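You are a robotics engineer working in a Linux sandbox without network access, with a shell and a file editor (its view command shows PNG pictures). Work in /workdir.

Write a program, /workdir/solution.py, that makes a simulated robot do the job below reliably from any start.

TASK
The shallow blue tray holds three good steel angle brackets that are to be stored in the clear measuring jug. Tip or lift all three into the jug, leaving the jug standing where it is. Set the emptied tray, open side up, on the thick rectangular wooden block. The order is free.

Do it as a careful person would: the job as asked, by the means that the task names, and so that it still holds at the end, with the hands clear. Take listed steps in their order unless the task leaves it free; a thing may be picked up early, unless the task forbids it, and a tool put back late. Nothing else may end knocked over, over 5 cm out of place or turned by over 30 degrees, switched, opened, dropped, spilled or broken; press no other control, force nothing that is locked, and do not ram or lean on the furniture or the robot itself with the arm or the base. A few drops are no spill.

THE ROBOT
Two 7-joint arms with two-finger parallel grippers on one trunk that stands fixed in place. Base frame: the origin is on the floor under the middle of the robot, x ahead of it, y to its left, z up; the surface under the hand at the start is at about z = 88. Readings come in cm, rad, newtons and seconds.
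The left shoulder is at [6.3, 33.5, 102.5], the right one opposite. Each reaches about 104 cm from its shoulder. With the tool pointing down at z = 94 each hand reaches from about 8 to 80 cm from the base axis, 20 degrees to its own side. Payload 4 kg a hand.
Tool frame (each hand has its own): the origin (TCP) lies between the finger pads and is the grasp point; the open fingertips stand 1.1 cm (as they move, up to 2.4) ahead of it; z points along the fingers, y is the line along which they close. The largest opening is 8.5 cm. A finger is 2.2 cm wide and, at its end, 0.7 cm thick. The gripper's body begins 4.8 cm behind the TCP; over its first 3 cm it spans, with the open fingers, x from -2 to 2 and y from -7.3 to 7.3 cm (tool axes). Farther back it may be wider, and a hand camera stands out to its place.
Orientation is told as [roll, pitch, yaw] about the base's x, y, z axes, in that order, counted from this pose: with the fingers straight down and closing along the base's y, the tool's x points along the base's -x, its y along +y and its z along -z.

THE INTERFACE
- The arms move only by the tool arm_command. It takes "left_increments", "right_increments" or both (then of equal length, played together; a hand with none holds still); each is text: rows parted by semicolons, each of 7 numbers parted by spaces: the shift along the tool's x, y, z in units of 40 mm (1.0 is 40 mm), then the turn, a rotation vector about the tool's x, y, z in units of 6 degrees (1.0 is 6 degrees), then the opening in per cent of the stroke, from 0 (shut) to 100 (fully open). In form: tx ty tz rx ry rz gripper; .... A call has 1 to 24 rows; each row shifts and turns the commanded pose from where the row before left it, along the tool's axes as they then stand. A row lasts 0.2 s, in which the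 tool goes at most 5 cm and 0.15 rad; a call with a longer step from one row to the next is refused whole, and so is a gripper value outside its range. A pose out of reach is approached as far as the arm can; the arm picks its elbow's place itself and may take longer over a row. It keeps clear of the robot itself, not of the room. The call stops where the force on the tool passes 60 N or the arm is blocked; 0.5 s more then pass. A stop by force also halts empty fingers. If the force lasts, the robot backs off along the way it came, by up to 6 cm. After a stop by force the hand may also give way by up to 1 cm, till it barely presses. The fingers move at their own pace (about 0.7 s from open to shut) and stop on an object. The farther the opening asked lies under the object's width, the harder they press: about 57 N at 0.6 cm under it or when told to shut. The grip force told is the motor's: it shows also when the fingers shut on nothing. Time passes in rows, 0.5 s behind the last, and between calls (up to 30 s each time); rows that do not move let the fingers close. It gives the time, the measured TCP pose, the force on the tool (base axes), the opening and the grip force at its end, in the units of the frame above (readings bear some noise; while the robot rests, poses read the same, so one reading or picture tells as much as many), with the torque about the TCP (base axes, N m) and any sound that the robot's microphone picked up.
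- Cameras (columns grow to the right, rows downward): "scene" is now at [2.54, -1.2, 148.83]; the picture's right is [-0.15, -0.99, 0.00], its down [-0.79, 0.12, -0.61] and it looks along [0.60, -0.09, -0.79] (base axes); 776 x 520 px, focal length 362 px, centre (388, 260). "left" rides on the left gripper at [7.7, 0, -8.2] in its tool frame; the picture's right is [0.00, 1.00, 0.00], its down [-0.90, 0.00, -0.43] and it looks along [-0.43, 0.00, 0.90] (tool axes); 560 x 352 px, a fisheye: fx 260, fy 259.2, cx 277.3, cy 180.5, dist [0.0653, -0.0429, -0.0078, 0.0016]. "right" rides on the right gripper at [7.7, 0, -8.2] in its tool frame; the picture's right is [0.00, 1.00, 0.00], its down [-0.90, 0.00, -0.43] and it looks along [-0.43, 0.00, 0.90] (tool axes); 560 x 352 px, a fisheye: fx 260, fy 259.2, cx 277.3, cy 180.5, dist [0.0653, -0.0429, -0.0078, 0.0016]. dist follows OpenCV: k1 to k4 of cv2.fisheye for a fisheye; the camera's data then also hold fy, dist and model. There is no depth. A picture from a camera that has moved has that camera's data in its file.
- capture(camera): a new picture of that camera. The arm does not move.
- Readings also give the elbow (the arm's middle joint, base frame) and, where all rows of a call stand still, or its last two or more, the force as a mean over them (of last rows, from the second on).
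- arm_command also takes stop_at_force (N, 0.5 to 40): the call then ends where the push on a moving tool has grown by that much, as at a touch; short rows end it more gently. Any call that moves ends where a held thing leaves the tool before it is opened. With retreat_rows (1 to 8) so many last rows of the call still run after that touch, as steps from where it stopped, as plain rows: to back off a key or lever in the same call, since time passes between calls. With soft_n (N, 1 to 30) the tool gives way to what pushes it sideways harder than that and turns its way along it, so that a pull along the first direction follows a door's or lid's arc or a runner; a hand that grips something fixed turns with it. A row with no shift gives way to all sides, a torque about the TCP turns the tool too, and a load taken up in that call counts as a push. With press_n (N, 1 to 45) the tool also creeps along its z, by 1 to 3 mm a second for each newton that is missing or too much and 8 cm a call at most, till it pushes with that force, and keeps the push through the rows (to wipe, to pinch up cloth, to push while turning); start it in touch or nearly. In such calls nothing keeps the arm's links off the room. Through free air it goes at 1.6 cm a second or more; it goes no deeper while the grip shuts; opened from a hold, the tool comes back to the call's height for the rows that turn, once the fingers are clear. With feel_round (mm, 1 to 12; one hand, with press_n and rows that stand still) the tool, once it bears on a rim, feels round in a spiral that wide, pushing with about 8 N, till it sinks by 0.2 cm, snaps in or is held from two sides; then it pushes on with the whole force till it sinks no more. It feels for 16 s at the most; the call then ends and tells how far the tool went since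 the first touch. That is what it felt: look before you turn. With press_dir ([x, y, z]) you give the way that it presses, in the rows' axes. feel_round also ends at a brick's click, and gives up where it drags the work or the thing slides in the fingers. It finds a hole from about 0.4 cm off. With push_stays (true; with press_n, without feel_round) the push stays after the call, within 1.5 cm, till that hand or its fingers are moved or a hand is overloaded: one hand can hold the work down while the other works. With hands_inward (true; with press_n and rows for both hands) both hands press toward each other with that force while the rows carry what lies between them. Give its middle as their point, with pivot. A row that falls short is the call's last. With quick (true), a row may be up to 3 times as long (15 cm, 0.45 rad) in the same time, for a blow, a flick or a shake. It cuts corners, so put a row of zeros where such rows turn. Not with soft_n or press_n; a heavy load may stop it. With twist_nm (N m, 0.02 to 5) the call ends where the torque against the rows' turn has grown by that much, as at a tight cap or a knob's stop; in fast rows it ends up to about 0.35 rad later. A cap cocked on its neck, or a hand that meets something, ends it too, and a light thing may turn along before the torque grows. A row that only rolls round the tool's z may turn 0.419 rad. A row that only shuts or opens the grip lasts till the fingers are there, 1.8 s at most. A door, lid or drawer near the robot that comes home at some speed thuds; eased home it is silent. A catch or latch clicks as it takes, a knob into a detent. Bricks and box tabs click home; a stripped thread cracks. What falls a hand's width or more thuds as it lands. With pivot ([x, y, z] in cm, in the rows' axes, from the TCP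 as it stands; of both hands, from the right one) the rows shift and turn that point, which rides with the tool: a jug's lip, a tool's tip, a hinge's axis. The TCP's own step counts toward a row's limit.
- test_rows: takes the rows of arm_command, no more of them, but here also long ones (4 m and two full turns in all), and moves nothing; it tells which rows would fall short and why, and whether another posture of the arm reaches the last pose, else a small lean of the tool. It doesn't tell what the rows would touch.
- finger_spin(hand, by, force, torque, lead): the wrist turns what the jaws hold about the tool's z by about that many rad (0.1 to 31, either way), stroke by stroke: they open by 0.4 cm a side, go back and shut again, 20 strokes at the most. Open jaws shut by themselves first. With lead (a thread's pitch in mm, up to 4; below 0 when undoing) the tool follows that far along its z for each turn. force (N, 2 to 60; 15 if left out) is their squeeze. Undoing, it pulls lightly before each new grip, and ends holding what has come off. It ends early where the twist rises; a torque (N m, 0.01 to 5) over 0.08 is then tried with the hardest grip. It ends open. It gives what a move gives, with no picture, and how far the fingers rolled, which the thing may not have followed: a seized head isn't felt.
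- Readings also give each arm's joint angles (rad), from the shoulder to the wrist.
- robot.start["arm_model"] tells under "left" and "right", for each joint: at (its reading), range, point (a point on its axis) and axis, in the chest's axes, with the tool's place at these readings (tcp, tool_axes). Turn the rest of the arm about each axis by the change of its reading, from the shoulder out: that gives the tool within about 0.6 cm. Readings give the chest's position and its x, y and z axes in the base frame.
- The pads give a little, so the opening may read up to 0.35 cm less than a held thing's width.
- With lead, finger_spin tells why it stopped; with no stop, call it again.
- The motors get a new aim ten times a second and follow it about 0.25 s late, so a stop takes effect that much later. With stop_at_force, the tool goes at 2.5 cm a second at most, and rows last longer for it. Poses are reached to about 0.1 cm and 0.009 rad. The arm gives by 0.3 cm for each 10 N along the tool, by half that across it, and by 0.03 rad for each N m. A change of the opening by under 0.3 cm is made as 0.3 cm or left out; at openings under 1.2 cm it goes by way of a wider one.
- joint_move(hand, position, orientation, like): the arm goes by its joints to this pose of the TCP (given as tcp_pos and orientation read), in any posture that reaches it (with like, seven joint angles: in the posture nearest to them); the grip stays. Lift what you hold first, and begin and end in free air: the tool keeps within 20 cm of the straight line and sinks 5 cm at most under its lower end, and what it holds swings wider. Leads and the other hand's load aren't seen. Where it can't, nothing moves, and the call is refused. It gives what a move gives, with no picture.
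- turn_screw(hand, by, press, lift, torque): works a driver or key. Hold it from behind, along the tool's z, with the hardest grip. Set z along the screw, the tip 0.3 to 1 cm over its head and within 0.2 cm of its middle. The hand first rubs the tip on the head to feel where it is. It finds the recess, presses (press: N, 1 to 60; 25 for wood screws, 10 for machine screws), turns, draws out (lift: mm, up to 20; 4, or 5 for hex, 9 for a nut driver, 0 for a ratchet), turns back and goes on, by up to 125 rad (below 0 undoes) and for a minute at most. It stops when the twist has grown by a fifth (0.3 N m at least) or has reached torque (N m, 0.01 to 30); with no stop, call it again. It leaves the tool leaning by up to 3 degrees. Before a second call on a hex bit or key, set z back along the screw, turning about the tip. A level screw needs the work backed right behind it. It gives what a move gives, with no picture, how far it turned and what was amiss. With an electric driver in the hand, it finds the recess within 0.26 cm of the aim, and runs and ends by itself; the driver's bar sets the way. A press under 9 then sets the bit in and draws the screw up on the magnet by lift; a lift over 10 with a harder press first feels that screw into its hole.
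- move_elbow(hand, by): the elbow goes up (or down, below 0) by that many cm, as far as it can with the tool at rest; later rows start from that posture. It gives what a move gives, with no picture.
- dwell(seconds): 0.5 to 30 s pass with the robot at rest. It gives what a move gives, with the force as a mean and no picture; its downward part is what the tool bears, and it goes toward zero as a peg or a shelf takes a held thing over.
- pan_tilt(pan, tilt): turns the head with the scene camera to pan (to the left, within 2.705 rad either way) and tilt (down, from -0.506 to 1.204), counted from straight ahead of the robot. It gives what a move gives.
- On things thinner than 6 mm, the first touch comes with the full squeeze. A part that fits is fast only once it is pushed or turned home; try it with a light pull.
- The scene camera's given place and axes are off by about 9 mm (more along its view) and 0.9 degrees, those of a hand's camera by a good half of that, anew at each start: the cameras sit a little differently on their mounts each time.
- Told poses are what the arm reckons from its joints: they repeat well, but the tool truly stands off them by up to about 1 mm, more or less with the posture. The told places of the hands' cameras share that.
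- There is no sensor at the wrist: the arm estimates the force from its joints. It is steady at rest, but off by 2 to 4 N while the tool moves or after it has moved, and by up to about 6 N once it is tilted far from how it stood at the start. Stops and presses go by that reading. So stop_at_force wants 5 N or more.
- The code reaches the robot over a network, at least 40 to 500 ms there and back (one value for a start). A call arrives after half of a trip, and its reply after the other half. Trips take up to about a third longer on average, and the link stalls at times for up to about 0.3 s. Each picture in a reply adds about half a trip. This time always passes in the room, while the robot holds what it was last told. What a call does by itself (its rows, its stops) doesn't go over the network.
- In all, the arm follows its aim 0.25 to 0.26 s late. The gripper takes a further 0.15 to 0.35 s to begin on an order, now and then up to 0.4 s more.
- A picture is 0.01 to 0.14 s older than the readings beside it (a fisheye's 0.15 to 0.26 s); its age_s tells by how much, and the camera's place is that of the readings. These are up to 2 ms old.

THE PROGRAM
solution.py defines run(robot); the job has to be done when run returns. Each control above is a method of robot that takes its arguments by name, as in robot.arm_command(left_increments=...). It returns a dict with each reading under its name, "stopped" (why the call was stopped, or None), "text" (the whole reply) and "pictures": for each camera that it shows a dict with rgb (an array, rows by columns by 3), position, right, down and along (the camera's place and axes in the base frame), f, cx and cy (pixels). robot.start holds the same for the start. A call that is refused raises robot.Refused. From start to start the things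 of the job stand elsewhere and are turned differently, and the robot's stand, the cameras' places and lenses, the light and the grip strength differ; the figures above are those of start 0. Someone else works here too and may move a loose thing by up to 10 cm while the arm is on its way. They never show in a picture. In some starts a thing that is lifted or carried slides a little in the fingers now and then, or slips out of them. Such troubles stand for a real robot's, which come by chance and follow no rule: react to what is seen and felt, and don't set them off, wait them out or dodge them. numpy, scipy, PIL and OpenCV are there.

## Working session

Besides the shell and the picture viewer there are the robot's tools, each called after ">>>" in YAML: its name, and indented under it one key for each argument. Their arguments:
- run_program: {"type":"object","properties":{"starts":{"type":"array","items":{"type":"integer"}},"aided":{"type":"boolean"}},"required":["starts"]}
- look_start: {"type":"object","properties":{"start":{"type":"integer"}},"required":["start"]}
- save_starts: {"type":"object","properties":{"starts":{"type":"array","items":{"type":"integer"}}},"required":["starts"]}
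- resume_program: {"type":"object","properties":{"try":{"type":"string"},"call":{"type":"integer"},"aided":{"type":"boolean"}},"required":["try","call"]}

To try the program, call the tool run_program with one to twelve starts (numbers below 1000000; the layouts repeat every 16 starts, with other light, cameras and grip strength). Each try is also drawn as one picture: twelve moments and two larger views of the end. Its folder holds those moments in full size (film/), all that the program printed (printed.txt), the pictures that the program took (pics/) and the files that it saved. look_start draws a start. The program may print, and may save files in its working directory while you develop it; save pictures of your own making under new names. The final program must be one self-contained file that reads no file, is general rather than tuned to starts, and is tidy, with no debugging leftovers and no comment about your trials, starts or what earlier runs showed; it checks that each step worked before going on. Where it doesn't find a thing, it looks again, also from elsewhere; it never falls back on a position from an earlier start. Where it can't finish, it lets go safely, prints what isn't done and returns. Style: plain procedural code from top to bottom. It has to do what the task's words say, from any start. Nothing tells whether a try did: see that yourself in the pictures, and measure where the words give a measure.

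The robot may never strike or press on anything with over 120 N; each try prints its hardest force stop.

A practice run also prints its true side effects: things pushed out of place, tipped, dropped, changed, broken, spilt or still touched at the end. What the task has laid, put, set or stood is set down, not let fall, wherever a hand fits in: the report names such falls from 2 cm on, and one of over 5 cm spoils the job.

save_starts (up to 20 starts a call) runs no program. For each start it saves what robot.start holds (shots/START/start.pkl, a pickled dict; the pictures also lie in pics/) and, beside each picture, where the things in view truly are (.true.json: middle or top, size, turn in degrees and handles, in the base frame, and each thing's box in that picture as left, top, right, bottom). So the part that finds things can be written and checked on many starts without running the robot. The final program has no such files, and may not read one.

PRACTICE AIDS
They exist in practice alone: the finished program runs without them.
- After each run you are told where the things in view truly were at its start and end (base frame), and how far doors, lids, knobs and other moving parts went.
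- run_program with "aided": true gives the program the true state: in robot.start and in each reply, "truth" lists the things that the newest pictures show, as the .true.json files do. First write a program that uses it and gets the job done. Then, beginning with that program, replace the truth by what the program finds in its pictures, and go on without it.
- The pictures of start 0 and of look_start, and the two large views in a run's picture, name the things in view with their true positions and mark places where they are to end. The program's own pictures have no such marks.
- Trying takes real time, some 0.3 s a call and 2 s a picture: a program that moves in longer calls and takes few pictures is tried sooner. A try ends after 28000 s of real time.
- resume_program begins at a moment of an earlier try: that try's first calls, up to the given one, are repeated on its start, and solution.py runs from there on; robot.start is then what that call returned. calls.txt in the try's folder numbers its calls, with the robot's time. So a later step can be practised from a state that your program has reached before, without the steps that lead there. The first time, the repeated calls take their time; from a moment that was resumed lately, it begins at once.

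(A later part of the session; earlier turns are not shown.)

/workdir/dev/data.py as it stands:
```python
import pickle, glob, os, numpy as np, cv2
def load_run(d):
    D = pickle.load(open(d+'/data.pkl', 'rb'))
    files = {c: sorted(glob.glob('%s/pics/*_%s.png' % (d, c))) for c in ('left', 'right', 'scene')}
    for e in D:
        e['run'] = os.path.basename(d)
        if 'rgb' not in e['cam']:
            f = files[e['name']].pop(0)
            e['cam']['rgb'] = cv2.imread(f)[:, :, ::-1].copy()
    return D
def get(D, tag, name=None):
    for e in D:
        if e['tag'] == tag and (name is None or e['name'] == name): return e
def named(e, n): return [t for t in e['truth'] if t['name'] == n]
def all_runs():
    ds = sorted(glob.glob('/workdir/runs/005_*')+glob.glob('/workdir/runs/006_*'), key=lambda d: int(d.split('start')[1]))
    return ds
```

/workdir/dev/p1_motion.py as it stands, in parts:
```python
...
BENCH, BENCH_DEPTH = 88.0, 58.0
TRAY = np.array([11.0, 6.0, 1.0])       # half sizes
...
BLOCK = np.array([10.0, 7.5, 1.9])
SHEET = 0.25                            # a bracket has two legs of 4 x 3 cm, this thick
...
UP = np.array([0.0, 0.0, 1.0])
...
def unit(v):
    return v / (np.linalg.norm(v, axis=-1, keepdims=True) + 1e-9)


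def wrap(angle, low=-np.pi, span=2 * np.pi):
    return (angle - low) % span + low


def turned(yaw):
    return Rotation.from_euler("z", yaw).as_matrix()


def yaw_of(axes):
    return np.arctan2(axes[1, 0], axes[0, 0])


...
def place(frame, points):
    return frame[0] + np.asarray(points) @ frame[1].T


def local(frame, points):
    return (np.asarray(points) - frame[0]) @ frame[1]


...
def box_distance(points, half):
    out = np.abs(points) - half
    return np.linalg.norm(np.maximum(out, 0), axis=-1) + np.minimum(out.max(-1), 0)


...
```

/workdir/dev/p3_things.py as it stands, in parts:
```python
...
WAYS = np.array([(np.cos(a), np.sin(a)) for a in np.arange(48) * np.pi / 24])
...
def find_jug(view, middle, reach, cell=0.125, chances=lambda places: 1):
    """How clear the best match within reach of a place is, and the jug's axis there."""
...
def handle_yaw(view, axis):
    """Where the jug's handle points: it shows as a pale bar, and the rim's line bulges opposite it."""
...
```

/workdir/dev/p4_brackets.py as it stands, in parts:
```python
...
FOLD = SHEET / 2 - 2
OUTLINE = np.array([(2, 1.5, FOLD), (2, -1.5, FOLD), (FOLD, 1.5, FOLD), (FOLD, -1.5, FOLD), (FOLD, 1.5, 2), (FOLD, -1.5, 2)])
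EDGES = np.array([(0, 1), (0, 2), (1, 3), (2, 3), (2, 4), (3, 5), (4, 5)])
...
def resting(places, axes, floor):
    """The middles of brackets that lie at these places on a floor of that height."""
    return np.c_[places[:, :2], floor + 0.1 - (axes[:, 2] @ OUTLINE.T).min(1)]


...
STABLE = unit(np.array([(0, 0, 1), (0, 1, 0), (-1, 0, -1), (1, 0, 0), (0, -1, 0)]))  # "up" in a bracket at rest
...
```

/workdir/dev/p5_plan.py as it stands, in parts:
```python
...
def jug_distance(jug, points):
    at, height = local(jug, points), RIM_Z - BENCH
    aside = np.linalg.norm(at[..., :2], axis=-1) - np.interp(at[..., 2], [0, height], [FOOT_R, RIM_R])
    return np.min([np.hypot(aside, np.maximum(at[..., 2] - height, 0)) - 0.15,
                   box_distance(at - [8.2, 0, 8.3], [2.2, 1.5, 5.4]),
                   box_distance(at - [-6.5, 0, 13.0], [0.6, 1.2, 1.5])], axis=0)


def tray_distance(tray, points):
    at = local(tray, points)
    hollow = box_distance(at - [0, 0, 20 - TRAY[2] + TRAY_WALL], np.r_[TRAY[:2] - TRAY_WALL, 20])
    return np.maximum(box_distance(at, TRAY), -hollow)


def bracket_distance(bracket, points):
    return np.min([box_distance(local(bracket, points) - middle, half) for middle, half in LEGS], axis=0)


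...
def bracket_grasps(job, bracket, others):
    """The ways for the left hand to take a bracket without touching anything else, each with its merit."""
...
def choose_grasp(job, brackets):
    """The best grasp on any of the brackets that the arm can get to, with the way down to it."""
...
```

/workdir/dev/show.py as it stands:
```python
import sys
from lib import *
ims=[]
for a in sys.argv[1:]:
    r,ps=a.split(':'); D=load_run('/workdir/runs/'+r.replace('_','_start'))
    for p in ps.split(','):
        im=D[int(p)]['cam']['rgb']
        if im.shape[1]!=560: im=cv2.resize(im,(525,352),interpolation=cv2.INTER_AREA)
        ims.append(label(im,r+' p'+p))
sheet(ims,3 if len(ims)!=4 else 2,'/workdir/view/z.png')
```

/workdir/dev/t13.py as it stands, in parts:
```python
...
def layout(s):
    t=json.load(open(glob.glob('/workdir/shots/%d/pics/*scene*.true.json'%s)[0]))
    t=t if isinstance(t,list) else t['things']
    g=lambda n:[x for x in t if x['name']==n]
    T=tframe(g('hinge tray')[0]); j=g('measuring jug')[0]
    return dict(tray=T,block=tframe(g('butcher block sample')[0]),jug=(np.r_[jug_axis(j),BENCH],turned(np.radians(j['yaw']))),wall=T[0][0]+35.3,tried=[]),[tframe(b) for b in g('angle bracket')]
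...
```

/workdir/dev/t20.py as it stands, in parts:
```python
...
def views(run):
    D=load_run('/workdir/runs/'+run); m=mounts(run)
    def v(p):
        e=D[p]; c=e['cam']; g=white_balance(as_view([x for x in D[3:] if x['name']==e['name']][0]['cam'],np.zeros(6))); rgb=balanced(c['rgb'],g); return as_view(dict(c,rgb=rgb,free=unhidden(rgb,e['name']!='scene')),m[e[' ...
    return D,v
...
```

```bash
cd /workdir/dev; cat p4_brackets.py; cat dbg.py; cat x_drop.py; cat lib.py; cat ed.py; cat t13.py
```

```text
# ---------------------------------------------------------------- the brackets

FOLD = SHEET / 2 - 2
OUTLINE = np.array([(2, 1.5, FOLD), (2, -1.5, FOLD), (FOLD, 1.5, FOLD), (FOLD, -1.5, FOLD), (FOLD, 1.5, 2), (FOLD, -1.5, 2)])
EDGES = np.array([(0, 1), (0, 2), (1, 3), (2, 3), (2, 4), (3, 5), (4, 5)])
CUT_FACES = np.array([(1, 0, 0), (0, 1, 0), (0, -1, 0), (0, 0, 0), (0, 1, 0), (0, -1, 0), (0, 0, 1)])
SPOTS = np.array([(0.3, 0, FOLD)] + [(x, y, FOLD) for x in (-1.0, 1.3) for y in (-0.8, 0.8)])  # the hole, bare steel
SPOTS = np.vstack([SPOTS, SPOTS[:, ::-1]])


def steel_layers(view, middle, reach):
    """A top view with its edges, its dark dots and how much greyer than its surroundings each place is."""
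    top = top_view(view, middle, reach)
    rgb = cv2.GaussianBlur(top["rgb"], (0, 0), 0.8)
    colour = np.ptp(rgb, axis=-1) / (rgb.max(-1) + 10)
    usual = cv2.medianBlur((255 * colour).astype(np.uint8), 71) / 255
    light = rgb.mean(-1)
    dots = 1 - (light + 10) / (ndimage.grey_closing(light, 9) + 10)
    mixed = (ndimage.maximum_filter(blueness(rgb), 7) > 0.08) & (ndimage.minimum_filter(blueness(rgb), 7) < -0.07)
    top["grey"] = np.clip(1.4 * (1 - colour / np.clip(usual, 0.2, 0.6)), 0, 1) * (light > 45) * ~mixed * top["seen"]
    ridges = np.clip(4 * (1 - (ndimage.grey_opening(rgb.min(-1), 7) + 10) / (rgb.min(-1) + 10)), 0, 1)
    top["glints"] = ndimage.maximum_filter(ridges * top["grey"], 3)
    top["dots"] = np.clip(4 * ndimage.maximum_filter(dots, 3), 0, 1) * top["seen"]
    top["edges"] = edge_layers(top, 0.05)
    top["loose edges"] = ndimage.maximum_filter(top["edges"], (5, 5, 1))
    top["edges"] = cv2.GaussianBlur(ndimage.maximum_filter(top["edges"], (3, 3, 1)), (0, 0), 0.7)
    return top


def uncovered(points, eyes):
    """Which points on one leg of a bracket the other leg does not hide from each eye; all in its own frame."""
    swap = (points[:, 2] > FOLD + 1e-6)[:, None]
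    eyes, points = np.where(swap, eyes[:, None, ::-1], eyes[:, None]), np.where(swap, points[:, ::-1], points)
    part = (FOLD - points[:, 0]) / np.minimum(eyes[..., 0] - points[:, 0], -1e-6)
    hit = points + part[..., None] * (eyes - points)
    return ~((part < 1) & (np.abs(hit[..., 1]) < 1.5) & (hit[..., 2] > FOLD + 0.01) & (hit[..., 2] < 2))


def bracket_scores(tops, middles, axes, layer="edges"):
    """How well a bracket in each of these frames matches the top views."""
    parts = np.array([0.15, 0.38, 0.62, 0.85])[:, None]
    on_edges = OUTLINE[EDGES[:, 0], None] * (1 - parts) + OUTLINE[EDGES[:, 1], None] * parts
    points = middles[:, None] + np.vstack([OUTLINE, SPOTS]) @ axes.transpose(0, 2, 1)
    cut_up, face_up = np.maximum(axes[:, 2] @ CUT_FACES.T, 0) ** 2, np.repeat(axes[:, 2, [2, 0]], 5, axis=1)
    total = weight = 0
    for top in tops:
        eyes = np.einsum("ni,nij->nj", top["eye"] - middles, axes)
        at = cells(top, points)
        first, run = at[:, EDGES[:, 0]], at[:, EDGES[:, 1]] - at[:, EDGES[:, 0]]
        along, spots = first[:, :, None] + run[:, :, None] * parts, at[:, 6:]
        facing = np.repeat(unit(eyes)[:, [2, 0]], 5, axis=1)
        broad = np.minimum(0.6 + 2 * np.abs(facing[:, [0, 0, 0, 0, 5, 5, 5]]), 1)
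        lengths = (np.minimum(np.linalg.norm(run, axis=-1) / 35, 1) * broad)[..., None] / 24 * sample(top["seen"], along)
        lengths *= uncovered(on_edges.reshape(-1, 3), eyes).reshape(lengths.shape)
        areas = facing * uncovered(SPOTS, eyes) * sample(top["seen"], spots)
        total += (lengths * (sample(top[layer], along, direction(run)[..., None]) - 0.3)).sum((1, 2))
        total += (lengths * cut_up[..., None] * (sample(top["glints"], along) - 0.3)).sum((1, 2)) * 1.5
        lit = np.clip(0.25 + np.sign(facing) * face_up, 0.1, 1)
        total += (np.abs(areas) * lit * (sample(top["grey"], spots) - 0.3)).sum(1) * 0.04
        total += (np.maximum(areas[:, ::5], 0) * (sample(top["dots"], spots[:, ::5]) - 0.4)).sum(1) * 0.12
        weight += 0.4 + 0.6 * sample(top["seen"], spots).mean(1)
    return total / weight


def resting(places, axes, floor):
    """The middles of brackets that lie at these places on a floor of that height."""
    return np.c_[places[:, :2], floor + 0.1 - (axes[:, 2] @ OUTLINE.T).min(1)]


def polished(tops, frame, floor):
    """The best matching frame near this one, by a random search that narrows."""
    chance = np.random.default_rng(0)
    for size in np.geomspace(1, 0.15, 9):
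        steps = chance.normal(size=(500, 6)) * size * [0.3, 0.3, 0.1, 0.12, 0.12, 0.15]
        steps[:250, 2:5] = steps[0] = 0
        middles, axes = frame[0] + steps[:, :3], Rotation.from_rotvec(steps[:, 3:]).as_matrix() @ frame[1]
        afloat = np.abs(middles[:, 2] - resting(middles, axes, floor)[:, 2])
        askew = np.arccos(np.clip((axes[:, 2] @ STABLE.T).max(1), -1, 1))
        scores = bracket_scores(tops, middles, axes) - 0.04 * np.minimum(afloat, 1) - 0.1 * np.minimum(askew, 0.3)
        frame = middles[scores.argmax()], axes[scores.argmax()]
    return scores.max(), frame


STABLE = unit(np.array([(0, 0, 1), (0, 1, 0), (-1, 0, -1), (1, 0, 0), (0, -1, 0)]))  # "up" in a bracket at rest


def attitudes(ups):
    """Axes of a bracket in every yaw, for each of these directions of its own pointing up."""
    return np.array([turned(yaw) @ Rotation.align_vectors([UP], [up])[0].as_matrix()
                     for up in ups for yaw in np.arange(36) * np.pi / 18])


def find_brackets(views, middle, reach, floor=BENCH + TRAY_WALL / 2):
    """The frames of the brackets that show within reach of a place, the clearest first."""
    tops = [steel_layers(view, middle, reach + 6) for view in views]
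    steps = np.arange(-reach, reach, 0.4)
    places = np.stack(np.broadcast_arrays(middle[0] + steps[:, None], middle[1] + steps, 0), -1).reshape(-1, 3)
    near = [np.mean([sample(ndimage.maximum_filter(cv2.blur(top["grey"], (3, 3)), 31), cells(top, places + UP * z))
                     for top in tops], 0) for z in (floor + 0.3, floor + 3)]
    places = places[np.max(near, 0) > 0.5]
    shapes = attitudes(STABLE[:3])
    scores = np.zeros((len(shapes), len(places)))
    for row, axes in zip(scores, shapes):
        axes = np.broadcast_to(axes, (len(places), 3, 3))
        row[:] = bracket_scores(tops, resting(places, axes, floor), axes, "loose edges")
    found = []
    for _ in range(int(2 * reach)):
        if not scores.size or scores.max() < 0.1:
            break
        shape, spot = np.unravel_index(scores.argmax(), scores.shape)
        axes = shapes[shape]
        found.append(polished(tops, (resting(places[[spot]], axes[None], floor)[0], axes), floor))
        alike = np.einsum("nij,ij->n", shapes, axes) > 2.5
        apart = np.linalg.norm(places - places[spot], axis=1)
        scores[np.ix_(alike, apart < 1.5)] = 0
        scores[:, apart < 2.0] *= 0.92
    kept = []
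    while found:
        scores = [bracket_scores(tops, frame[0][None], frame[1][None])[0] for _, frame in found]
        frame = found.pop(int(np.argmax(scores)))[1]
        kept.append((max(scores), frame))
        for top in tops:
            shape = np.zeros(top["seen"].shape, np.uint8)
            for leg in ([0, 1, 3, 2], [2, 3, 5, 4]):
                cv2.fillConvexPoly(shape, np.rint(cells(top, place(frame, OUTLINE[leg]))[:, ::-1]).astype(np.int32), 1)
            top["seen"][cv2.dilate(shape, np.ones((7, 7))) > 0] = 0
    return kept


def difference(before, after, middle, reach, cell, z, slack=0):
    """The places of a level plane, and how much each differs between two pictures, but for shifts of `slack` cells."""
    tops = [top_view(view, middle, reach, cell, z) for view in (before, after)]
    old, new = (np.log(cv2.GaussianBlur(top["rgb"], (0, 0), 1.2) + 20) for top in tops)
    seen = tops[0]["seen"] * tops[1]["seen"]
    new -= np.median((new - old)[seen > 0], axis=0)
    steps = range(-slack, slack + 1)
    change = np.array([new - np.roll(old, shift, (0, 1)) for shift in itertools.product(steps, steps)])
    shade = change.mean(-1, keepdims=True)
    change = np.linalg.norm(3 * (change - shade) + 0.5 * shade, axis=-1).min(0) * seen
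    return tops[0]["origin"] + cell * np.moveaxis(np.indices(seen.shape), 0, -1), change


def changed_area(before, after, axis):
    """How many square cm of the jug's floor have changed their look."""
    places, change = difference(before, after, axis, 9, 0.1, BENCH + 1.5, 3)
    return 0.01 * np.sum((change > 0.2) & (np.linalg.norm(places - axis[:2], axis=-1) < FOOT_R))


def changed_places(job, now):
    """Up to four small spots on the bench, away from the tray and the jug, that have changed; the likeliest first."""
    places, change = difference(job["at first"], now, job["tray"][0] + [4, 12, 0], 48, 0.25, BENCH + 1.5)
    change = np.clip(change - 0.1, 0, 0.4)
    change = cv2.blur(change, (11, 11)) - 1.5 * cv2.blur(change, (51, 51))
    change[np.abs(places - job["tray"][0][:2]).max(-1) < 11] = 0
    change[np.linalg.norm(places - job["jug"][0][:2], axis=-1) < FOOT_R + 1] = 0
    change[np.abs(places[..., 0] - job["wall"] + BENCH_DEPTH / 2) > BENCH_DEPTH / 2 + 1] = 0
    found = []
    while len(found) < 4 and change.max() > 0.04:
        found.append(places.reshape(-1, 2)[change.argmax()])
        note(job, change.max())  #DBG
        change[np.linalg.norm(places - found[-1], axis=-1) < 9] = 0
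    return found


# ---------------------------------------------------------------- development harness
import pickle, time, traceback
DATA = []
class Spy:
    def __init__(self, robot):
        self.r = robot; self.start = robot.start; self.Refused = robot.Refused; self.last = robot.start; self.seen = {}; self.tag = ''; self.n = 0
        self.truth = robot.start.get('truth', [])
        for c in ('left', 'right', 'scene'):
            self.keep(c, robot.start, 'start')
    def keep(self, c, r, tag):
        cam = dict(r['pictures'][c]); cam.pop('rgb')
        DATA.append(dict(tag=tag, name=c, n=self.n, cam=cam, truth=r.get('truth', []), r={k: v for k, v in self.last.items() if k not in ('pictures', 'truth', 'text', 'arm_model')}))
        self.truth = r.get('truth', [])
        if c == 'scene' and self.n: print('  #brackets', [(t['centre'], t.get('tilt')) for t in self.truth if t['name'] == 'angle bracket'])
        for t in self.truth:
            if t['name'] in ('hinge tray', 'measuring jug', 'butcher block sample', 'red shop rag', 'voltage pen', 'plug-in outlet tester'):
                old = self.seen.get(t['name'])
                if old is not None and np.linalg.norm(np.array(old['centre'])-t['centre']) > 0.45:
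                    print('  #moved', t['name'], old['centre'], old.get('yaw'), '->', t['centre'], t.get('yaw'), t.get('tilt'), 'at', self.last['clock'], tag)
                self.seen[t['name']] = t
    def __getattr__(self, name):
        f = getattr(self.r, name)
        def call(**kw):
            r = f(**kw); self.n += 1
            if 'clock' in r:
                self.last = r
                ex = [l[:150] for l in r['text'].split('\n') if not l.startswith(('left_', 'right_', 'chest', 'head', 'clock', 'left joints', 'right joints'))]
                if ex: print('  #call', self.n, r['clock'], ex, r['left_tcp_pos'], r['right_tcp_pos'])
            if name == 'capture': self.keep(kw['camera'], r, self.tag)
            if name == 'test_rows' and 'short' in r['text']: print('  #test', r['text'][:170])
            return r
        return call
def _fmt(x):
    if isinstance(x, tuple) and len(x) == 2 and isinstance(x[1], np.ndarray) and x[1].shape == (3, 3):
        return '(%s y%.0f t%.0f)' % (np.round(x[0], 2).tolist(), np.degrees(yaw_of(x[1])), np.degrees(tilt_of(x[1])))
    if isinstance(x, (list, tuple)): return '[' + ' '.join(map(_fmt, x)) + ']'
    if isinstance(x, np.ndarray): return str(np.round(x.astype(float), 3).tolist())
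    if isinstance(x, (float, np.floating)): return '%.2f' % x
    return str(x)
def note(job, *a):
    print('  %.0f c%d p%d' % (job['reading']['clock'], job['robot'].n, len(DATA)-1), *map(_fmt, a))
_run = run
def run(robot):
    spy = Spy(robot)
    try: _run(spy)
    except Exception: traceback.print_exc(); print(traceback.format_exc())
    finally:
        pickle.dump(DATA, open('data.pkl', 'wb'))
        print('#end', spy.last['clock'], spy.n, 'calls'); print(' '*1500)


_carry = carry_to_jug
DROPS = []
def carry_to_jug(job, grasp):
    rng = np.random.default_rng(int(job["tray"][0][0] * 1000 + 7 * len(DROPS)))
    DROPS.append(0)
    if len(DROPS) not in (1, 3, 5): return _carry(job, grasp)
    must_move(job, "left", job["trail"][1:], 10.0)
    over, inside = way_into_jug(job, grasp)
    s = rng.uniform(0.1, 0.85); a = pose_now(job, "left")
    rows = path_rows([a, a + (over - a) * s], 0, 14.0)[:23]
    for r in rows[-2:]: r[6] = 60
    job["reading"] = job["robot"].arm_command(left_increments=as_text(rows))
    set_grip(job, "left", 0)
    note(job, 'TEST DROP', s, pose_now(job, "left")[:3])
    raise Trouble("test drop")
import os
for f in ('p1_motion.py','p2_camera.py','p3_things.py','p4_brackets.py','p5_plan.py','p6_main.py'):
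    f='/workdir/dev/'+f
    if os.path.exists(f): exec(compile(open(f).read(), f, 'exec'))
from data import *; from sheet import sheet, label
def tframe(t):
    return np.array(t['centre'],float), turned(np.radians(t['yaw']))
import pickle
M=pickle.load(open('/workdir/dev/mounts.pkl','rb'))
def V(e):
    c=e['cam']
    if 'free' not in c: c['free']=unhidden(c['rgb'],e['name']!='scene')
    return as_view(c, M.get((e['run'],e['name']),np.zeros(6)))
def run_of(s): return load_run([x for x in all_runs() if x.endswith('start%s'%s)][0])
def jug_axis(j): return np.array(j['centre'][:2]) - 1.5*np.array([np.cos(np.radians(j['yaw'])), np.sin(np.radians(j['yaw']))])
def note(job,*a): print('   ',*a,end='')
def sub(f,a,b):
    s=open('/workdir/dev/'+f).read(); assert s.count(a)==1,(f,a,s.count(a)); open('/workdir/dev/'+f,'w').write(s.replace(a,b))
def between(f,a,b,new):
    s=open('/workdir/dev/'+f).read(); i=s.index(a); j=s.index(b,i+1) if b else len(s); open('/workdir/dev/'+f,'w').write(s[:i]+new+s[j:])
from lib import *
import json,glob,time
def in_reach(*a): return True
def pose_now(job,hand): return np.array([46,0,110,0.5,0,0.])
def layout(s):
    t=json.load(open(glob.glob('/workdir/shots/%d/pics/*scene*.true.json'%s)[0]))
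    t=t if isinstance(t,list) else t['things']
    g=lambda n:[x for x in t if x['name']==n]
    T=tframe(g('hinge tray')[0]); j=g('measuring jug')[0]
    return dict(tray=T,block=tframe(g('butcher block sample')[0]),jug=(np.r_[jug_axis(j),BENCH],turned(np.radians(j['yaw']))),wall=T[0][0]+35.3,tried=[]),[tframe(b) for b in g('angle bracket')]
import lib; lib.in_reach=in_reach; lib.pose_now=pose_now
if __name__=='__main__':
  np.set_printoptions(precision=2,suppress=True,linewidth=200)
  for s in range(16):
    job,bs=layout(s); t0=time.time(); o=''
    while bs:
        g=choose_grasp(job,bs); bs=[b for b in bs if b is not g['bracket']]
        o+=' m%.1f o%.1f l%.2f s%.1f'%(g['merit'],g['opening'],np.linalg.norm(g['pose'][4:]),spin('left',g['pose']))
    t1=time.time(); w=way_into_jug(job,g); t2=time.time()
    way,turn=choose_tray_grasp(job)
    print(s,o,'| jug z %.1f %.1f lean %.2f %.2f'%(w[0,2],w[1,2],np.linalg.norm(w[0,4:]),np.linalg.norm(w[1,4:])),'| tray',way[2][:3]-job['tray'][0],way[2][4:],'turn %.2f'%turn,'%.1f %.1f %.1f'%(t1-t0,t2-t1,time.time()-t2))
```

```bash
cd /workdir/dev; cat log.sh; ./log.sh 015_start5 'brackets|trying|jug ' 200 | sed -n 1,30p; echo; ./log.sh 015_start14 'brackets|trying|jug ' 200 | sed -n 1,30p
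```

```text
#!/bin/bash
# log.sh run [grep pattern]
grep -v '#call.*stopped in row 1 .*changed by as much\|^ *$' /workdir/runs/$1/printed.txt | sed 's/\[0.0, 0.0, 0.0, 0.0, 0.0, 0.0\]//; s/; the commanded pose is now the measured one//' | grep -E "${2:-.}" | cut -c1-${3:-170}
  #brackets [([59.2, 4.3, 90.3], 0), ([56.0, 11.0, 90.3], 0), ([55.0, 18.7, 90.3], 0)]
  20 c10 p6 survey jug 0.85 ([46.3, 34.79, 88.0] y0 t0)
  26 c12 p7 jug 1.18 [46.298, 34.417]
  26 c12 p7 brackets [[0.79 ([59.33, 4.33, 90.12] y-82 t0)] [0.76 ([54.93, 18.79, 90.12] y61 t0)] [0.75 ([56.04, 11.04, 90.17] y180 t2)] [0.09 ([52.87, 19.51, 88.36] y164 t134)]]
trying again: test drop
  50 c24 p9 jug 1.07 [46.298, 34.417]
  50 c24 p9 jug change 0.00
  59 c30 p12 brackets [[0.78 ([54.9, 18.8, 90.12] y58 t0)] [0.76 ([56.07, 10.99, 90.14] y-178 t2)] [0.60 ([51.76, 24.43, 90.09] y81 t2)] [0.16 ([51.8, 23.29, 90.12] y7 t0)]]
  89 c45 p16 jug 1.08 [46.173, 34.417]
  89 c45 p16 jug change 14.27
  99 c51 p19 brackets [[0.75 ([56.04, 11.06, 90.13] y-180 t2)] [0.61 ([51.71, 24.46, 90.04] y82 t1)] [0.14 ([55.0, 23.5, 89.77] y86 t84)] [0.12 ([51.69, 23.25, 90.19] y175 t1)]]
trying again: test drop
  124 c63 p21 jug 1.05 [46.173, 34.292]
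  124 c63 p21 jug change 0.00
  134 c69 p24 brackets [[0.60 ([51.72, 24.39, 90.18] y79 t2)] [0.19 ([51.76, 23.32, 90.13] y5 t1)] [0.12 ([55.06, 23.41, 89.91] y86 t85)] [0.09 ([51.2, 21.91, 88.57] y11 t147)]]
  164 c84 p28 jug 1.05 [46.173, 34.417]
  164 c84 p28 jug change 14.77
  173 c90 p31 brackets []
  #brackets [([46.9, 34.8, 90.6], 0), ([59.2, 36.1, 90.0], 0), ([45.7, 35.6, 90.4], 90)]
  190 c99 p35 brackets [[0.84 ([59.22, 36.05, 89.99] y-92 t1)] [0.56 ([46.03, 35.65, 90.07] y-80 t6)] [0.34 ([46.52, 34.76, 90.07] y96 t1)] [-0.03 ([46.53, 36.24, 88.14] y97 t132)]]
trying again: test drop
  213 c111 p37 jug 1.07 [46.298, 34.417]
  213 c111 p37 jug change 0.00
  224 c117 p40 brackets []
  #brackets [([46.9, 34.8, 90.6], 0), ([46.2, 39.5, 89.5], 90), ([45.7, 35.6, 90.4], 90)]
  240 c126 p44 brackets [[0.61 ([46.9, 34.7, 89.98] y93 t0)] [0.53 ([46.22, 39.62, 89.58] y-44 t91)] [0.45 ([45.66, 35.67, 89.98] y-89 t0)] [0.04 ([46.41, 35.36, 88.19] y-74 t135)]]
trying again: no way found to take a bracket
  254 c132 p47 brackets []
  #brackets [([46.9, 34.8, 90.6], 0), ([46.2, 39.5, 89.5], 90), ([45.7, 35.6, 90.4], 90)]
  271 c141 p51 brackets [[0.12 ([27.32, 18.98, 88.29] y2 t131)] [0.10 ([22.96, 10.36, 88.19] y-90 t135)] [0.08 ([28.42, 10.65, 88.19] y-91 t136)] [0.08 ([27.31, 5.78, 88.19] y-173 t135)]]

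  #brackets [([58.8, -0.3, 90.3], 0), ([56.0, 6.0, 90.3], 0), ([55.0, 10.7, 90.3], 0)]
  26 c11 p6 survey jug 0.57 ([72.73, 36.49, 88.0] y0 t0)
  32 c13 p7 jug 1.08 [71.851, 35.61]
  32 c13 p7 brackets [[0.87 ([54.99, 10.91, 90.14] y-17 t2)] [0.79 ([56.11, 6.1, 90.19] y180 t3)] [0.69 ([58.91, -0.23, 90.12] y-44 t0)] [0.17 ([53.05, 15.23, 88.52] y66 t131)]]
trying again: test drop
  60 c25 p9 jug 0.97 [71.726, 35.735]
  60 c25 p9 jug change 2.10
  69 c31 p12 brackets [[0.82 ([55.09, 10.79, 90.12] y-14 t2)] [0.72 ([58.97, -0.28, 90.17] y-46 t2)] [0.24 ([52.26, 14.68, 89.68] y-3 t100)] [0.06 ([52.55, 7.42, 89.75] y-7 t90)]]
  105 c47 p16 jug 1.09 [71.851, 35.61]
  105 c47 p16 jug change 5.84
  115 c53 p19 brackets [[0.70 ([58.82, -0.3, 90.12] y-43 t0)] [0.21 ([52.34, 14.62, 89.78] y5 t96)] [0.00 ([58.79, -0.25, 90.25] y-46 t2)] [-0.01 ([60.22, -2.39, 90.27] y106 t4)]]
trying again: the fingers did not close on the bracket
  141 c66 p23 brackets [[0.87 ([56.16, 7.23, 90.12] y-46 t0)] [0.24 ([52.34, 15.25, 88.43] y-105 t131)] [0.02 ([52.14, 14.66, 89.71] y-1 t98)] [0.00 ([52.3, 15.39, 88.35] y23 t128)]]
trying again: left hand: stopped in row 6 (left hand): the held thing left the tool
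  162 c76 p25 jug 1.02 [71.726, 35.61]
  162 c76 p25 jug change 0.00
  171 c82 p28 brackets [[0.66 ([54.29, 2.46, 89.9] y-18 t94)] [0.22 ([52.22, 15.45, 88.23] y-104 t137)] [0.07 ([52.67, 2.83, 90.16] y-110 t12)] [0.09 ([51.59, 3.18, 90.12] y75 t0)]]
  202 c97 p32 jug 0.93 [71.726, 35.61]
  202 c97 p32 jug change 8.70
  211 c103 p35 brackets [[0.22 ([52.12, 14.71, 89.73] y-4 t97)]]
  #brackets [([73.7, 33.7, 89.9], 90), ([61.7, 40.4, 89.5], 90), ([71.2, 33.9, 89.9], 90)]
  227 c112 p39 brackets [[0.68 ([61.7, 40.66, 89.6] y130 t90)] [0.25 ([70.23, 35.02, 89.59] y155 t87)] [0.22 ([69.91, 33.16, 89.95] y139 t3)] [0.19 ([68.04, 46.39, 88.19] y88 t138)]]
trying again: test drop
  250 c124 p41 jug 0.86 [71.976, 35.86]
  250 c124 p41 jug change 0.11
  260 c130 p44 brackets [[0.24 ([52.57, 14.66, 89.71] y3 t100)]]
  #brackets [([73.7, 33.7, 89.9], 90), ([62.7, 40.1, 90.0], 0), ([71.2, 34.0, 89.9], 90)]
  278 c139 p48 brackets [[0.70 ([62.6, 40.24, 89.96] y80 t2)] [0.47 ([71.28, 34.07, 89.6] y122 t90)] [0.27 ([70.29, 35.29, 89.61] y154 t90)] [0.16 ([67.15, 45.26, 88.19] y124 t135)]]
trying again: no way found to take a bracket
  293 c145 p51 brackets [[0.24 ([52.12, 14.6, 89.77] y-6 t99)] [-0.11 ([52.58, 15.3, 88.33] y-103 t136)] [-0.01 ([52.29, 15.24, 88.46] y55 t129)]]
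```

```bash
cd /workdir/dev; cat > t30.py <<'E'
# share of brackets beside the jug for which a grasp is found
from t13 import *
import lib, sys
def cases(n, seed=0):
    rng=np.random.default_rng(seed); out=[]
    while len(out)<n:
        job,_=layout(int(rng.integers(16)))
        k=int(rng.integers(3)); axes=turned(rng.uniform(0,6.3))@Rotation.align_vectors([UP],[STABLE[k]])[0].as_matrix()
        a=rng.uniform(0,6.3); gap=rng.uniform(0.05,1.0)
        dense=np.vstack([OUTLINE[e[0]]*(1-s)+OUTLINE[e[1]]*s for e in EDGES for s in np.linspace(0,1,7)])
        for r in np.arange(12,4,-0.05):
            f=(resting(np.array([np.r_[job['jug'][0][:2]+r*np.array([np.cos(a),np.sin(a)]),0]]),axes[None],BENCH)[0],axes)
            if jug_distance(job['jug'],place(f,dense)).min()<gap: break
        p=place(f,dense)
        if tray_distance(job['tray'],p).min()<0.05 or np.all(np.abs(local(job['tray'],f[0])[:2])<TRAY[:2]) or box_distance(local(job['block'],p),BLOCK).min()<0.05: continue
        out.append((job,f,k,a))
    return out
if __name__=='__main__':
    ok={0:[],1:[],2:[]}; t0=time.time()
    for job,f,k,a in cases(60):
        try: g=lib.choose_grasp(job,[f]); ok[k].append(1); r='m%.1f l%.2f w%.1f'%(g['merit'],np.linalg.norm(g['pose'][4:]),g['width'])
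        except Trouble: ok[k].append(0); r='FAIL n=%d'%len(lib.bracket_grasps(job,f,[]))
        if 'FAIL' in r or len(sys.argv)>1: print(k,'dir %.0f'%np.degrees(a),'handle %.0f'%np.degrees(wrap(a-yaw_of(job['jug'][1]))),np.round(f[0],1),r)
    print({k:(sum(v),len(v)) for k,v in ok.items()},time.time()-t0)
E
python t30.py
```

```text
2 dir 108 handle -85 [74.6 25.4 88.2] FAIL n=0
1 dir 360 handle -130 [74.5 28.7 89.6] FAIL n=0
2 dir 121 handle -34 [35.6 30.1 88.2] FAIL n=0
1 dir 83 handle -108 [54.8 27.3 89.6] FAIL n=0
1 dir 33 handle 71 [84.9 37.9 89.6] FAIL n=0
0 dir 335 handle -77 [63.8 31.5 90. ] FAIL n=0
2 dir 274 handle 149 [72.2 28.4 88.2] FAIL n=0
2 dir 304 handle 179 [75.5 29.9 88.2] FAIL n=0
1 dir 349 handle -155 [81.7 18.4 89.6] FAIL n=0
2 dir 346 handle -11 [88.8 19.  88.2] FAIL n=0
1 dir 306 handle 113 [81.  13.  89.6] FAIL n=0
2 dir 312 handle 168 [78.4 14.9 88.2] FAIL n=0
2 dir 334 handle -156 [73.3 25.  88.2] FAIL n=0
0 dir 353 handle -4 [89.  20.4 90. ] FAIL n=0
1 dir 347 handle -157 [78.6 18.9 89.6] FAIL n=0
1 dir 64 handle 52 [69.5 25.2 89.6] FAIL n=0
0 dir 32 handle -93 [78.4 39.6 90. ] FAIL n=0
2 dir 27 handle -98 [79.  39.2 88.2] FAIL n=0
{0: (14, 17), 1: (16, 23), 2: (12, 20)} 44.65027666091919
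```

```bash
cd /workdir/dev; ./log.sh 015_start14 '.' 220 | sed -n '/ 278 /,+12p'; ./log.sh 015_start14 'wall|survey block' 200; ./log.sh 015_start5 '.' 220 | sed -n '/ 240 /,+6p';  ./log.sh 015_start5 'wall|survey block' 200
```

```text
  278 c139 p48 brackets [[0.70 ([62.6, 40.24, 89.96] y80 t2)] [0.47 ([71.28, 34.07, 89.6] y122 t90)] [0.27 ([70.29, 35.29, 89.61] y154 t90)] [0.16 ([67.15, 45.26, 88.19] y124 t135)]]
trying again: no way found to take a bracket
  293 c145 p51 tray 1.00 ([56.06, 6.09, 88.96] y90 t0) 
  293 c145 p51 brackets [[0.24 ([52.12, 14.6, 89.77] y-6 t99)] [-0.11 ([52.58, 15.3, 88.33] y-103 t136)] [-0.01 ([52.29, 15.24, 88.46] y55 t129)]]
  #brackets [([73.7, 33.7, 89.9], 90), ([62.7, 40.1, 90.0], 0), ([71.2, 34.0, 89.9], 90)]
  300 c148 p52 0.30
  300 c148 p52 0.14
  300 c148 p52 0.13
  300 c148 p52 0.08
  300 c148 p52 changed [[62.063, 40.338] [41.563, 41.838] [33.563, 32.088] [77.813, 36.588]]
  310 c154 p55 brackets [[0.70 ([62.7, 40.24, 90.04] y80 t2)] [0.51 ([71.26, 34.14, 89.57] y122 t90)] [0.28 ([70.23, 35.26, 89.58] y156 t86)] [0.17 ([67.07, 45.61, 89.91] y122 t4)]]
trying again: no way found to take a bracket
  323 c160 p58 tray 1.00 ([56.06, 6.1, 88.94] y90 t0) 
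  26 c11 p6 survey block 0.93 ([65.69, -19.27, 89.9] y120 t0)
  32 c13 p7 wall 92.31 1.00 [-0.514, 1.492, -0.262, 0.001, -0.007, 0.007]
  510 c253 p101 survey block 0.93 ([65.84, -19.22, 89.9] y120 t0)
  240 c126 p44 brackets [[0.61 ([46.9, 34.7, 89.98] y93 t0)] [0.53 ([46.22, 39.62, 89.58] y-44 t91)] [0.45 ([45.66, 35.67, 89.98] y-89 t0)] [0.04 ([46.41, 35.36, 88.19] y-74 t135)]]
trying again: no way found to take a bracket
  254 c132 p47 tray 1.00 ([55.96, 10.93, 88.97] y91 t1) 
  254 c132 p47 brackets []
  #brackets [([46.9, 34.8, 90.6], 0), ([46.2, 39.5, 89.5], 90), ([45.7, 35.6, 90.4], 90)]
  260 c135 p48 0.13
  260 c135 p48 0.11
  20 c10 p6 survey block 0.91 ([66.02, -21.53, 89.9] y26 t0)
  26 c12 p7 wall 91.49 1.00 [0.521, 0.097, 1.364, 0.005, 0.01, -0.002]
  759 c321 p137 survey block 0.90 ([66.02, -21.59, 89.9] y26 t0)
```

```bash
cd /workdir/dev; cat > t31.py <<'E'
from t13 import *
import lib
np.set_printoptions(precision=2,suppress=True,linewidth=200)
def case14():
    job,_=layout(14); job['jug']=np.array([71.85,35.7,88]),job['jug'][1]
    return job,(np.array([62.7,40.24,90.04]),turned(np.radians(80)))
def case5():
    job,_=layout(5); job['jug']=np.array([46.3,34.42,88]),job['jug'][1]
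    return job,(np.array([46.22,39.62,89.58]),turned(np.radians(-44))@Rotation.from_euler('x',90,degrees=True).as_matrix())
if __name__=='__main__':
  for job,b in (case14(),case5()):
    print(np.degrees(yaw_of(job['jug'][1])), jug_distance(job['jug'],place(b,OUTLINE)))
    gs=sorted(lib.bracket_grasps(job,b,[]),key=lambda g:-g['merit']); print(len(gs))
    for g in gs[:8]: print('%.2f'%g['merit'],g['pose'],g['opening'],g['width'])
    try: print(lib.choose_grasp(job,[b])['way'])
    except Trouble as t: print(t)
E
python t31.py; grep -n '#test' /workdir/runs/015_start14/printed.txt | head -5; cat /workdir/runs/015_start14/calls.txt | sed -n 138,143p | cut -c1-200
```

```text
125.00000000000001 [4.22 2.88 6.38 3.4  5.78 3.1 ]
84
2.15 [61.36 38.39 91.93  3.    0.6   0.  ] 2.2 0.25
2.10 [61.44 38.78 91.93  2.93  0.55 -0.23] 2.2 0.25
2.07 [61.65 38.69 92.06  6.09  0.42 -0.17] 2.2 0.25
2.00 [62.   38.77 92.16  6.09  0.21 -0.21] 2.2 0.25
1.88 [61.08 38.39 91.69  3.02  0.8   0.  ] 2.2 0.25
1.85 [61.44 38.78 91.93  6.07  0.55 -0.23] 2.2 0.25
1.80 [60.96 38.39 92.5   3.    0.6   0.  ] 2.2 0.25
1.75 [61.07 38.93 92.5   2.93  0.55 -0.23] 2.2 0.25
[array([ 57.97,  38.39, 110.  ,   3.  ,   0.6 ,   0.  ]), array([57.97, 38.39, 96.88,  3.  ,  0.6 ,  0.  ]), array([61.36, 38.39, 91.93,  3.  ,  0.6 ,  0.  ])]
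-83.0 [0.62 0.85 2.67 2.9  0.61 0.84]
0
no way found to take a bracket
138 277.9 s arm_command
139 278.0 s capture
140 285.5 s arm_command
141 285.6 s capture
142 288.9 s arm_command
143 289.0 s capture
```

```bash
cd /workdir/dev; python show.py 015_14:47,48 015_5:43,44
```

```text
(no output)
```

View /workdir/view/z.png

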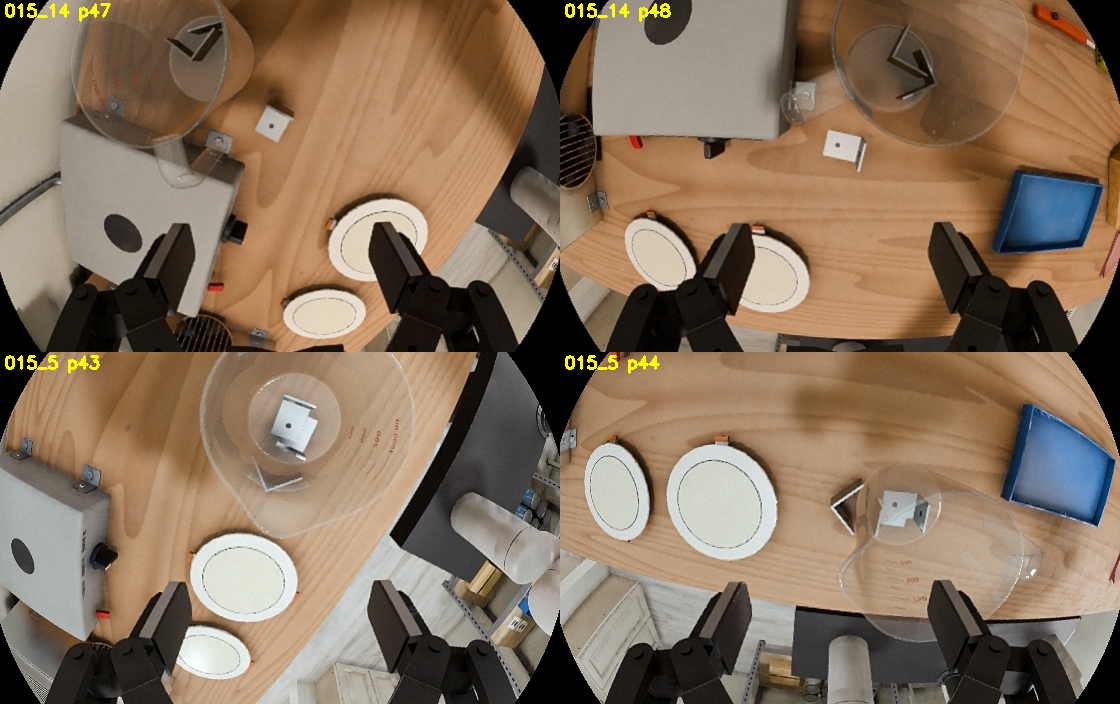

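```bash
cd /workdir/dev; cat t20.py | head -30; cat > t32.py <<'E'
from t20 import *
D,v=views('015_start14')
for p in (7,9,16,25,32,41):
    s,a=find_jug(v(p),np.array([71.8,35.6,88]),13); print(p,round(s,2),a,np.degrees(handle_yaw(v(p),a)))
E
python t32.py; python show.py 015_14:32,41
```

```text
from lib import *
import re
def mounts(run):
    m={}
    t=open('/workdir/runs/%s/printed.txt'%run).read()
    ch=[eval(x) for x in re.findall(r' tray [\d.]+ \(.*?\) (\[.*\])',t)]
    ch=[np.array(c) for c in ch if any(c)]
    m['left']=ch[0] if ch else np.zeros(6); m['right']=ch[1] if len(ch)>1 else np.zeros(6)
    m['scene']=np.array(eval((re.findall(r' wall .* (\[.*\])',t)+['[0.]*6'])[0]))
    return m
def views(run):
    D=load_run('/workdir/runs/'+run); m=mounts(run)
    def v(p):
        e=D[p]; c=e['cam']; g=white_balance(as_view([x for x in D[3:] if x['name']==e['name']][0]['cam'],np.zeros(6))); rgb=balanced(c['rgb'],g); return as_view(dict(c,rgb=rgb,free=unhidden(rgb,e['name']!='scene')),m[e['name']])
    return D,v
def local_score(vs, block):
    tops=[block_layers(v, block[0], 16, 0.15) for v in vs]
    poses=np.r_[block[0][:2], yaw_of(block[1])]+np.array(list(itertools.product(*[np.linspace(-1,1,5)]*3)))*[0.6,0.6,0.04]
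    return block_scores(tops,poses).max()
if __name__=='__main__':
  for run,ps in (('008_start0',[[35],[37],[39,40,41]]),('008_start1',[[35],[43],[44,45,46]])):
    D,v=views(run)
    b=tframe(named(D[33],'butcher block sample')[0])
    for p in ps:
        vs=[v(i) for i in p]
        print(run,p,'%.2f'%local_score(vs,b),[['%.2f'%local_score(vs,(place(b,np.array(d)*s),b[1])) for s in (2,4,7)] for d in ((1,0,0),(-1,0,0),(0,1,0),(0,-1,0))], len(tray_outline(vs[0])))
  D,v=views('008_start0'); a=v(35)
  print(a['rgb'][100,250:275], a['rgb'][100,480:500], a['free'][100,::20])
7 1.1 [71.8   35.725] 119.99999999999999
9 0.99 [71.8 35.6] 151.99999999999997
16 1.08 [71.8 35.6] 119.99999999999999
25 1.04 [71.8 35.6] 272.0
32 0.94 [71.8 35.6] 151.99999999999997
41 0.86 [71.925 35.85 ] 151.99999999999997
```

View /workdir/view/z.png

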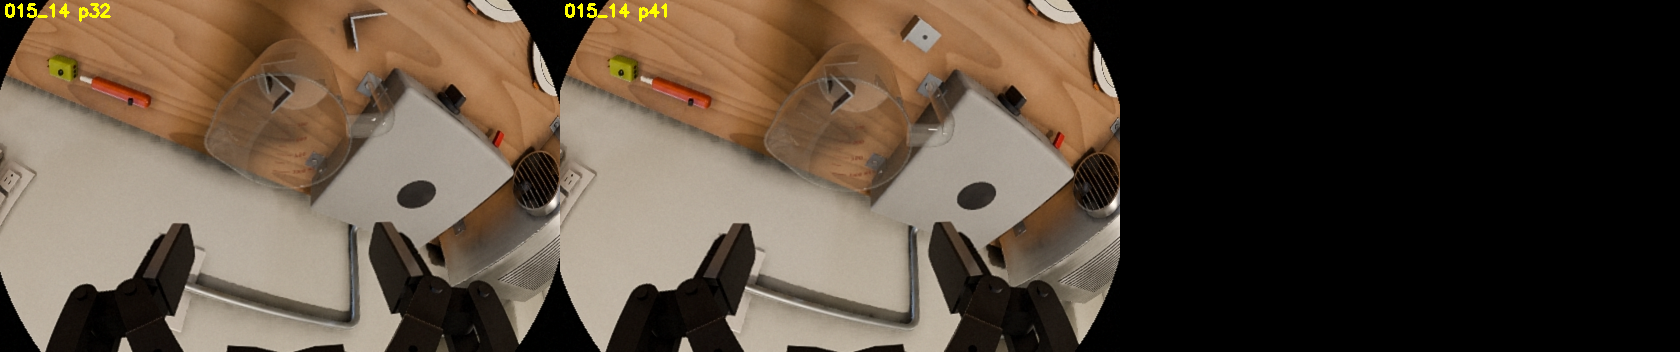

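```bash
cd /workdir/dev; cat > t33.py <<'E'
from t30 import *
from t31 import case5
import lib
C=[(j,f,k,a) for j,f,k,a in cases(150,1) if np.dot(unit(j['tray'][0][:2]-j['jug'][0][:2]),[np.cos(a),np.sin(a)])>-0.1]
j,f=case5(); C.append((j,f,1,0))
def fails(C):
    out=[]
    for c in C:
        try: lib.choose_grasp(c[0],[c[1]])
        except Trouble: out.append(c)
    return out
F=fails(C); print(len(C),len(F),[c[2] for c in F])
G0,L0=list(lib.GRIPS),list(lib.LEANS)
lib.LEANS=L0+[l*w for l in (1.0,1.15) for w in WAYS[::3]]
t0=time.time(); print('leans',[c[2] for c in fails(F)],time.time()-t0)
lib.LEANS=L0
lib.GRIPS=G0+[((x,y,FOLD),2,SHEET,(2.2,1.4)) for x in (-0.3,1.0) for y in (-0.9,0.9)]+[((FOLD,y,x),0,SHEET,(2.2,1.4)) for x in (-0.3,1.0) for y in (-0.9,0.9)]
t0=time.time(); print('grips',[c[2] for c in fails(F)],time.time()-t0)
lib.LEANS=L0+[l*w for l in (1.0,1.15) for w in WAYS[::3]]
t0=time.time(); print('both',[c[2] for c in fails(F)],time.time()-t0)
lib.LEANS=[np.zeros(2)]+[l*w for l in (0.15,.3,.45,.6,.8,1.0,1.15) for w in WAYS]
t0=time.time(); print('both fine',[c[2] for c in fails(F)],time.time()-t0)
E
python t33.py
```

```text
80 12 [2, 2, 1, 1, 1, 2, 1, 1, 0, 2, 1, 1]
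leans [2, 2, 1, 1, 1, 2, 1, 1, 0, 2, 1, 1] 7.044418811798096
grips [2, 2, 1, 1, 2, 1, 0, 2, 1] 17.457679271697998
both [2, 2, 1, 1, 2, 1, 0, 2, 1] 21.706763744354248
both fine [2, 2, 1, 2, 1, 0, 1] 62.36776089668274
```

```bash
cd /workdir/dev; cat > t34.py <<'E'
# brackets at random in the tray, pushed against walls and corners
from t13 import *
import lib
dense=np.vstack([OUTLINE[e[0]]*(1-s)+OUTLINE[e[1]]*s for e in EDGES for s in np.linspace(0,1,7)])
rng=np.random.default_rng(0); res={}
def one(job,others,corner):
    for _ in range(1000):
        k=int(rng.integers(3)); axes=turned(rng.uniform(0,6.3) if rng.random()<0.6 else yaw_of(job['tray'][1])+rng.integers(4)*np.pi/2)@Rotation.align_vectors([UP],[STABLE[k]])[0].as_matrix()
        rel=(dense@axes.T)@job['tray'][1]; lo=-(TRAY[:2]-0.45)-rel[:,:2].min(0); hi=(TRAY[:2]-0.45)-rel[:,:2].max(0)
        u=rng.uniform(-0.4,1.4,2) if not corner else rng.integers(2,size=2)
        xy=lo+(hi-lo)*np.clip(u,0,1)
        f=(resting(place(job['tray'],[np.r_[xy,0]]),axes[None],BENCH+0.2)[0],axes)
        if all(bracket_distance(o,place(f,dense)).min()>0.15 for o in others): return f,k
t0=time.time()
for i in range(150):
    job,_=layout(i%16); f,k=one(job,[],i%3==0)
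    try: g=lib.choose_grasp(job,[f]); res.setdefault(k,[]).append(round(g['merit'],1))
    except Trouble: res.setdefault(k,[]).append(-9); print('FAIL',i%16,k,np.round(local(job['tray'],f[0]),1),len(lib.bracket_grasps(job,f,[])))
for k in res: print(k,len(res[k]),sorted(res[k])[:12])
print(time.time()-t0)
E
python t34.py
```

```text
2 57 [np.float64(0.8), np.float64(0.8), np.float64(0.9), np.float64(1.2), np.float64(1.2), np.float64(1.2), np.float64(1.2), np.float64(1.2), np.float64(1.2), np.float64(1.2), np.float64(1.2), np.float64(1.2)]
0 46 [np.float64(2.4), np.float64(2.5), np.float64(2.5), np.float64(2.5), np.float64(2.5), np.float64(2.5), np.float64(2.5), np.float64(2.6), np.float64(2.6), np.float64(2.6), np.float64(2.6), np.float64(2.6)]
1 47 [np.float64(0.6), np.float64(0.7), np.float64(0.7), np.float64(0.8), np.float64(0.8), np.float64(0.9), np.float64(1.0), np.float64(1.3), np.float64(1.6), np.float64(1.6), np.float64(1.9), np.float64(1.9)]
122.14912462234497
```

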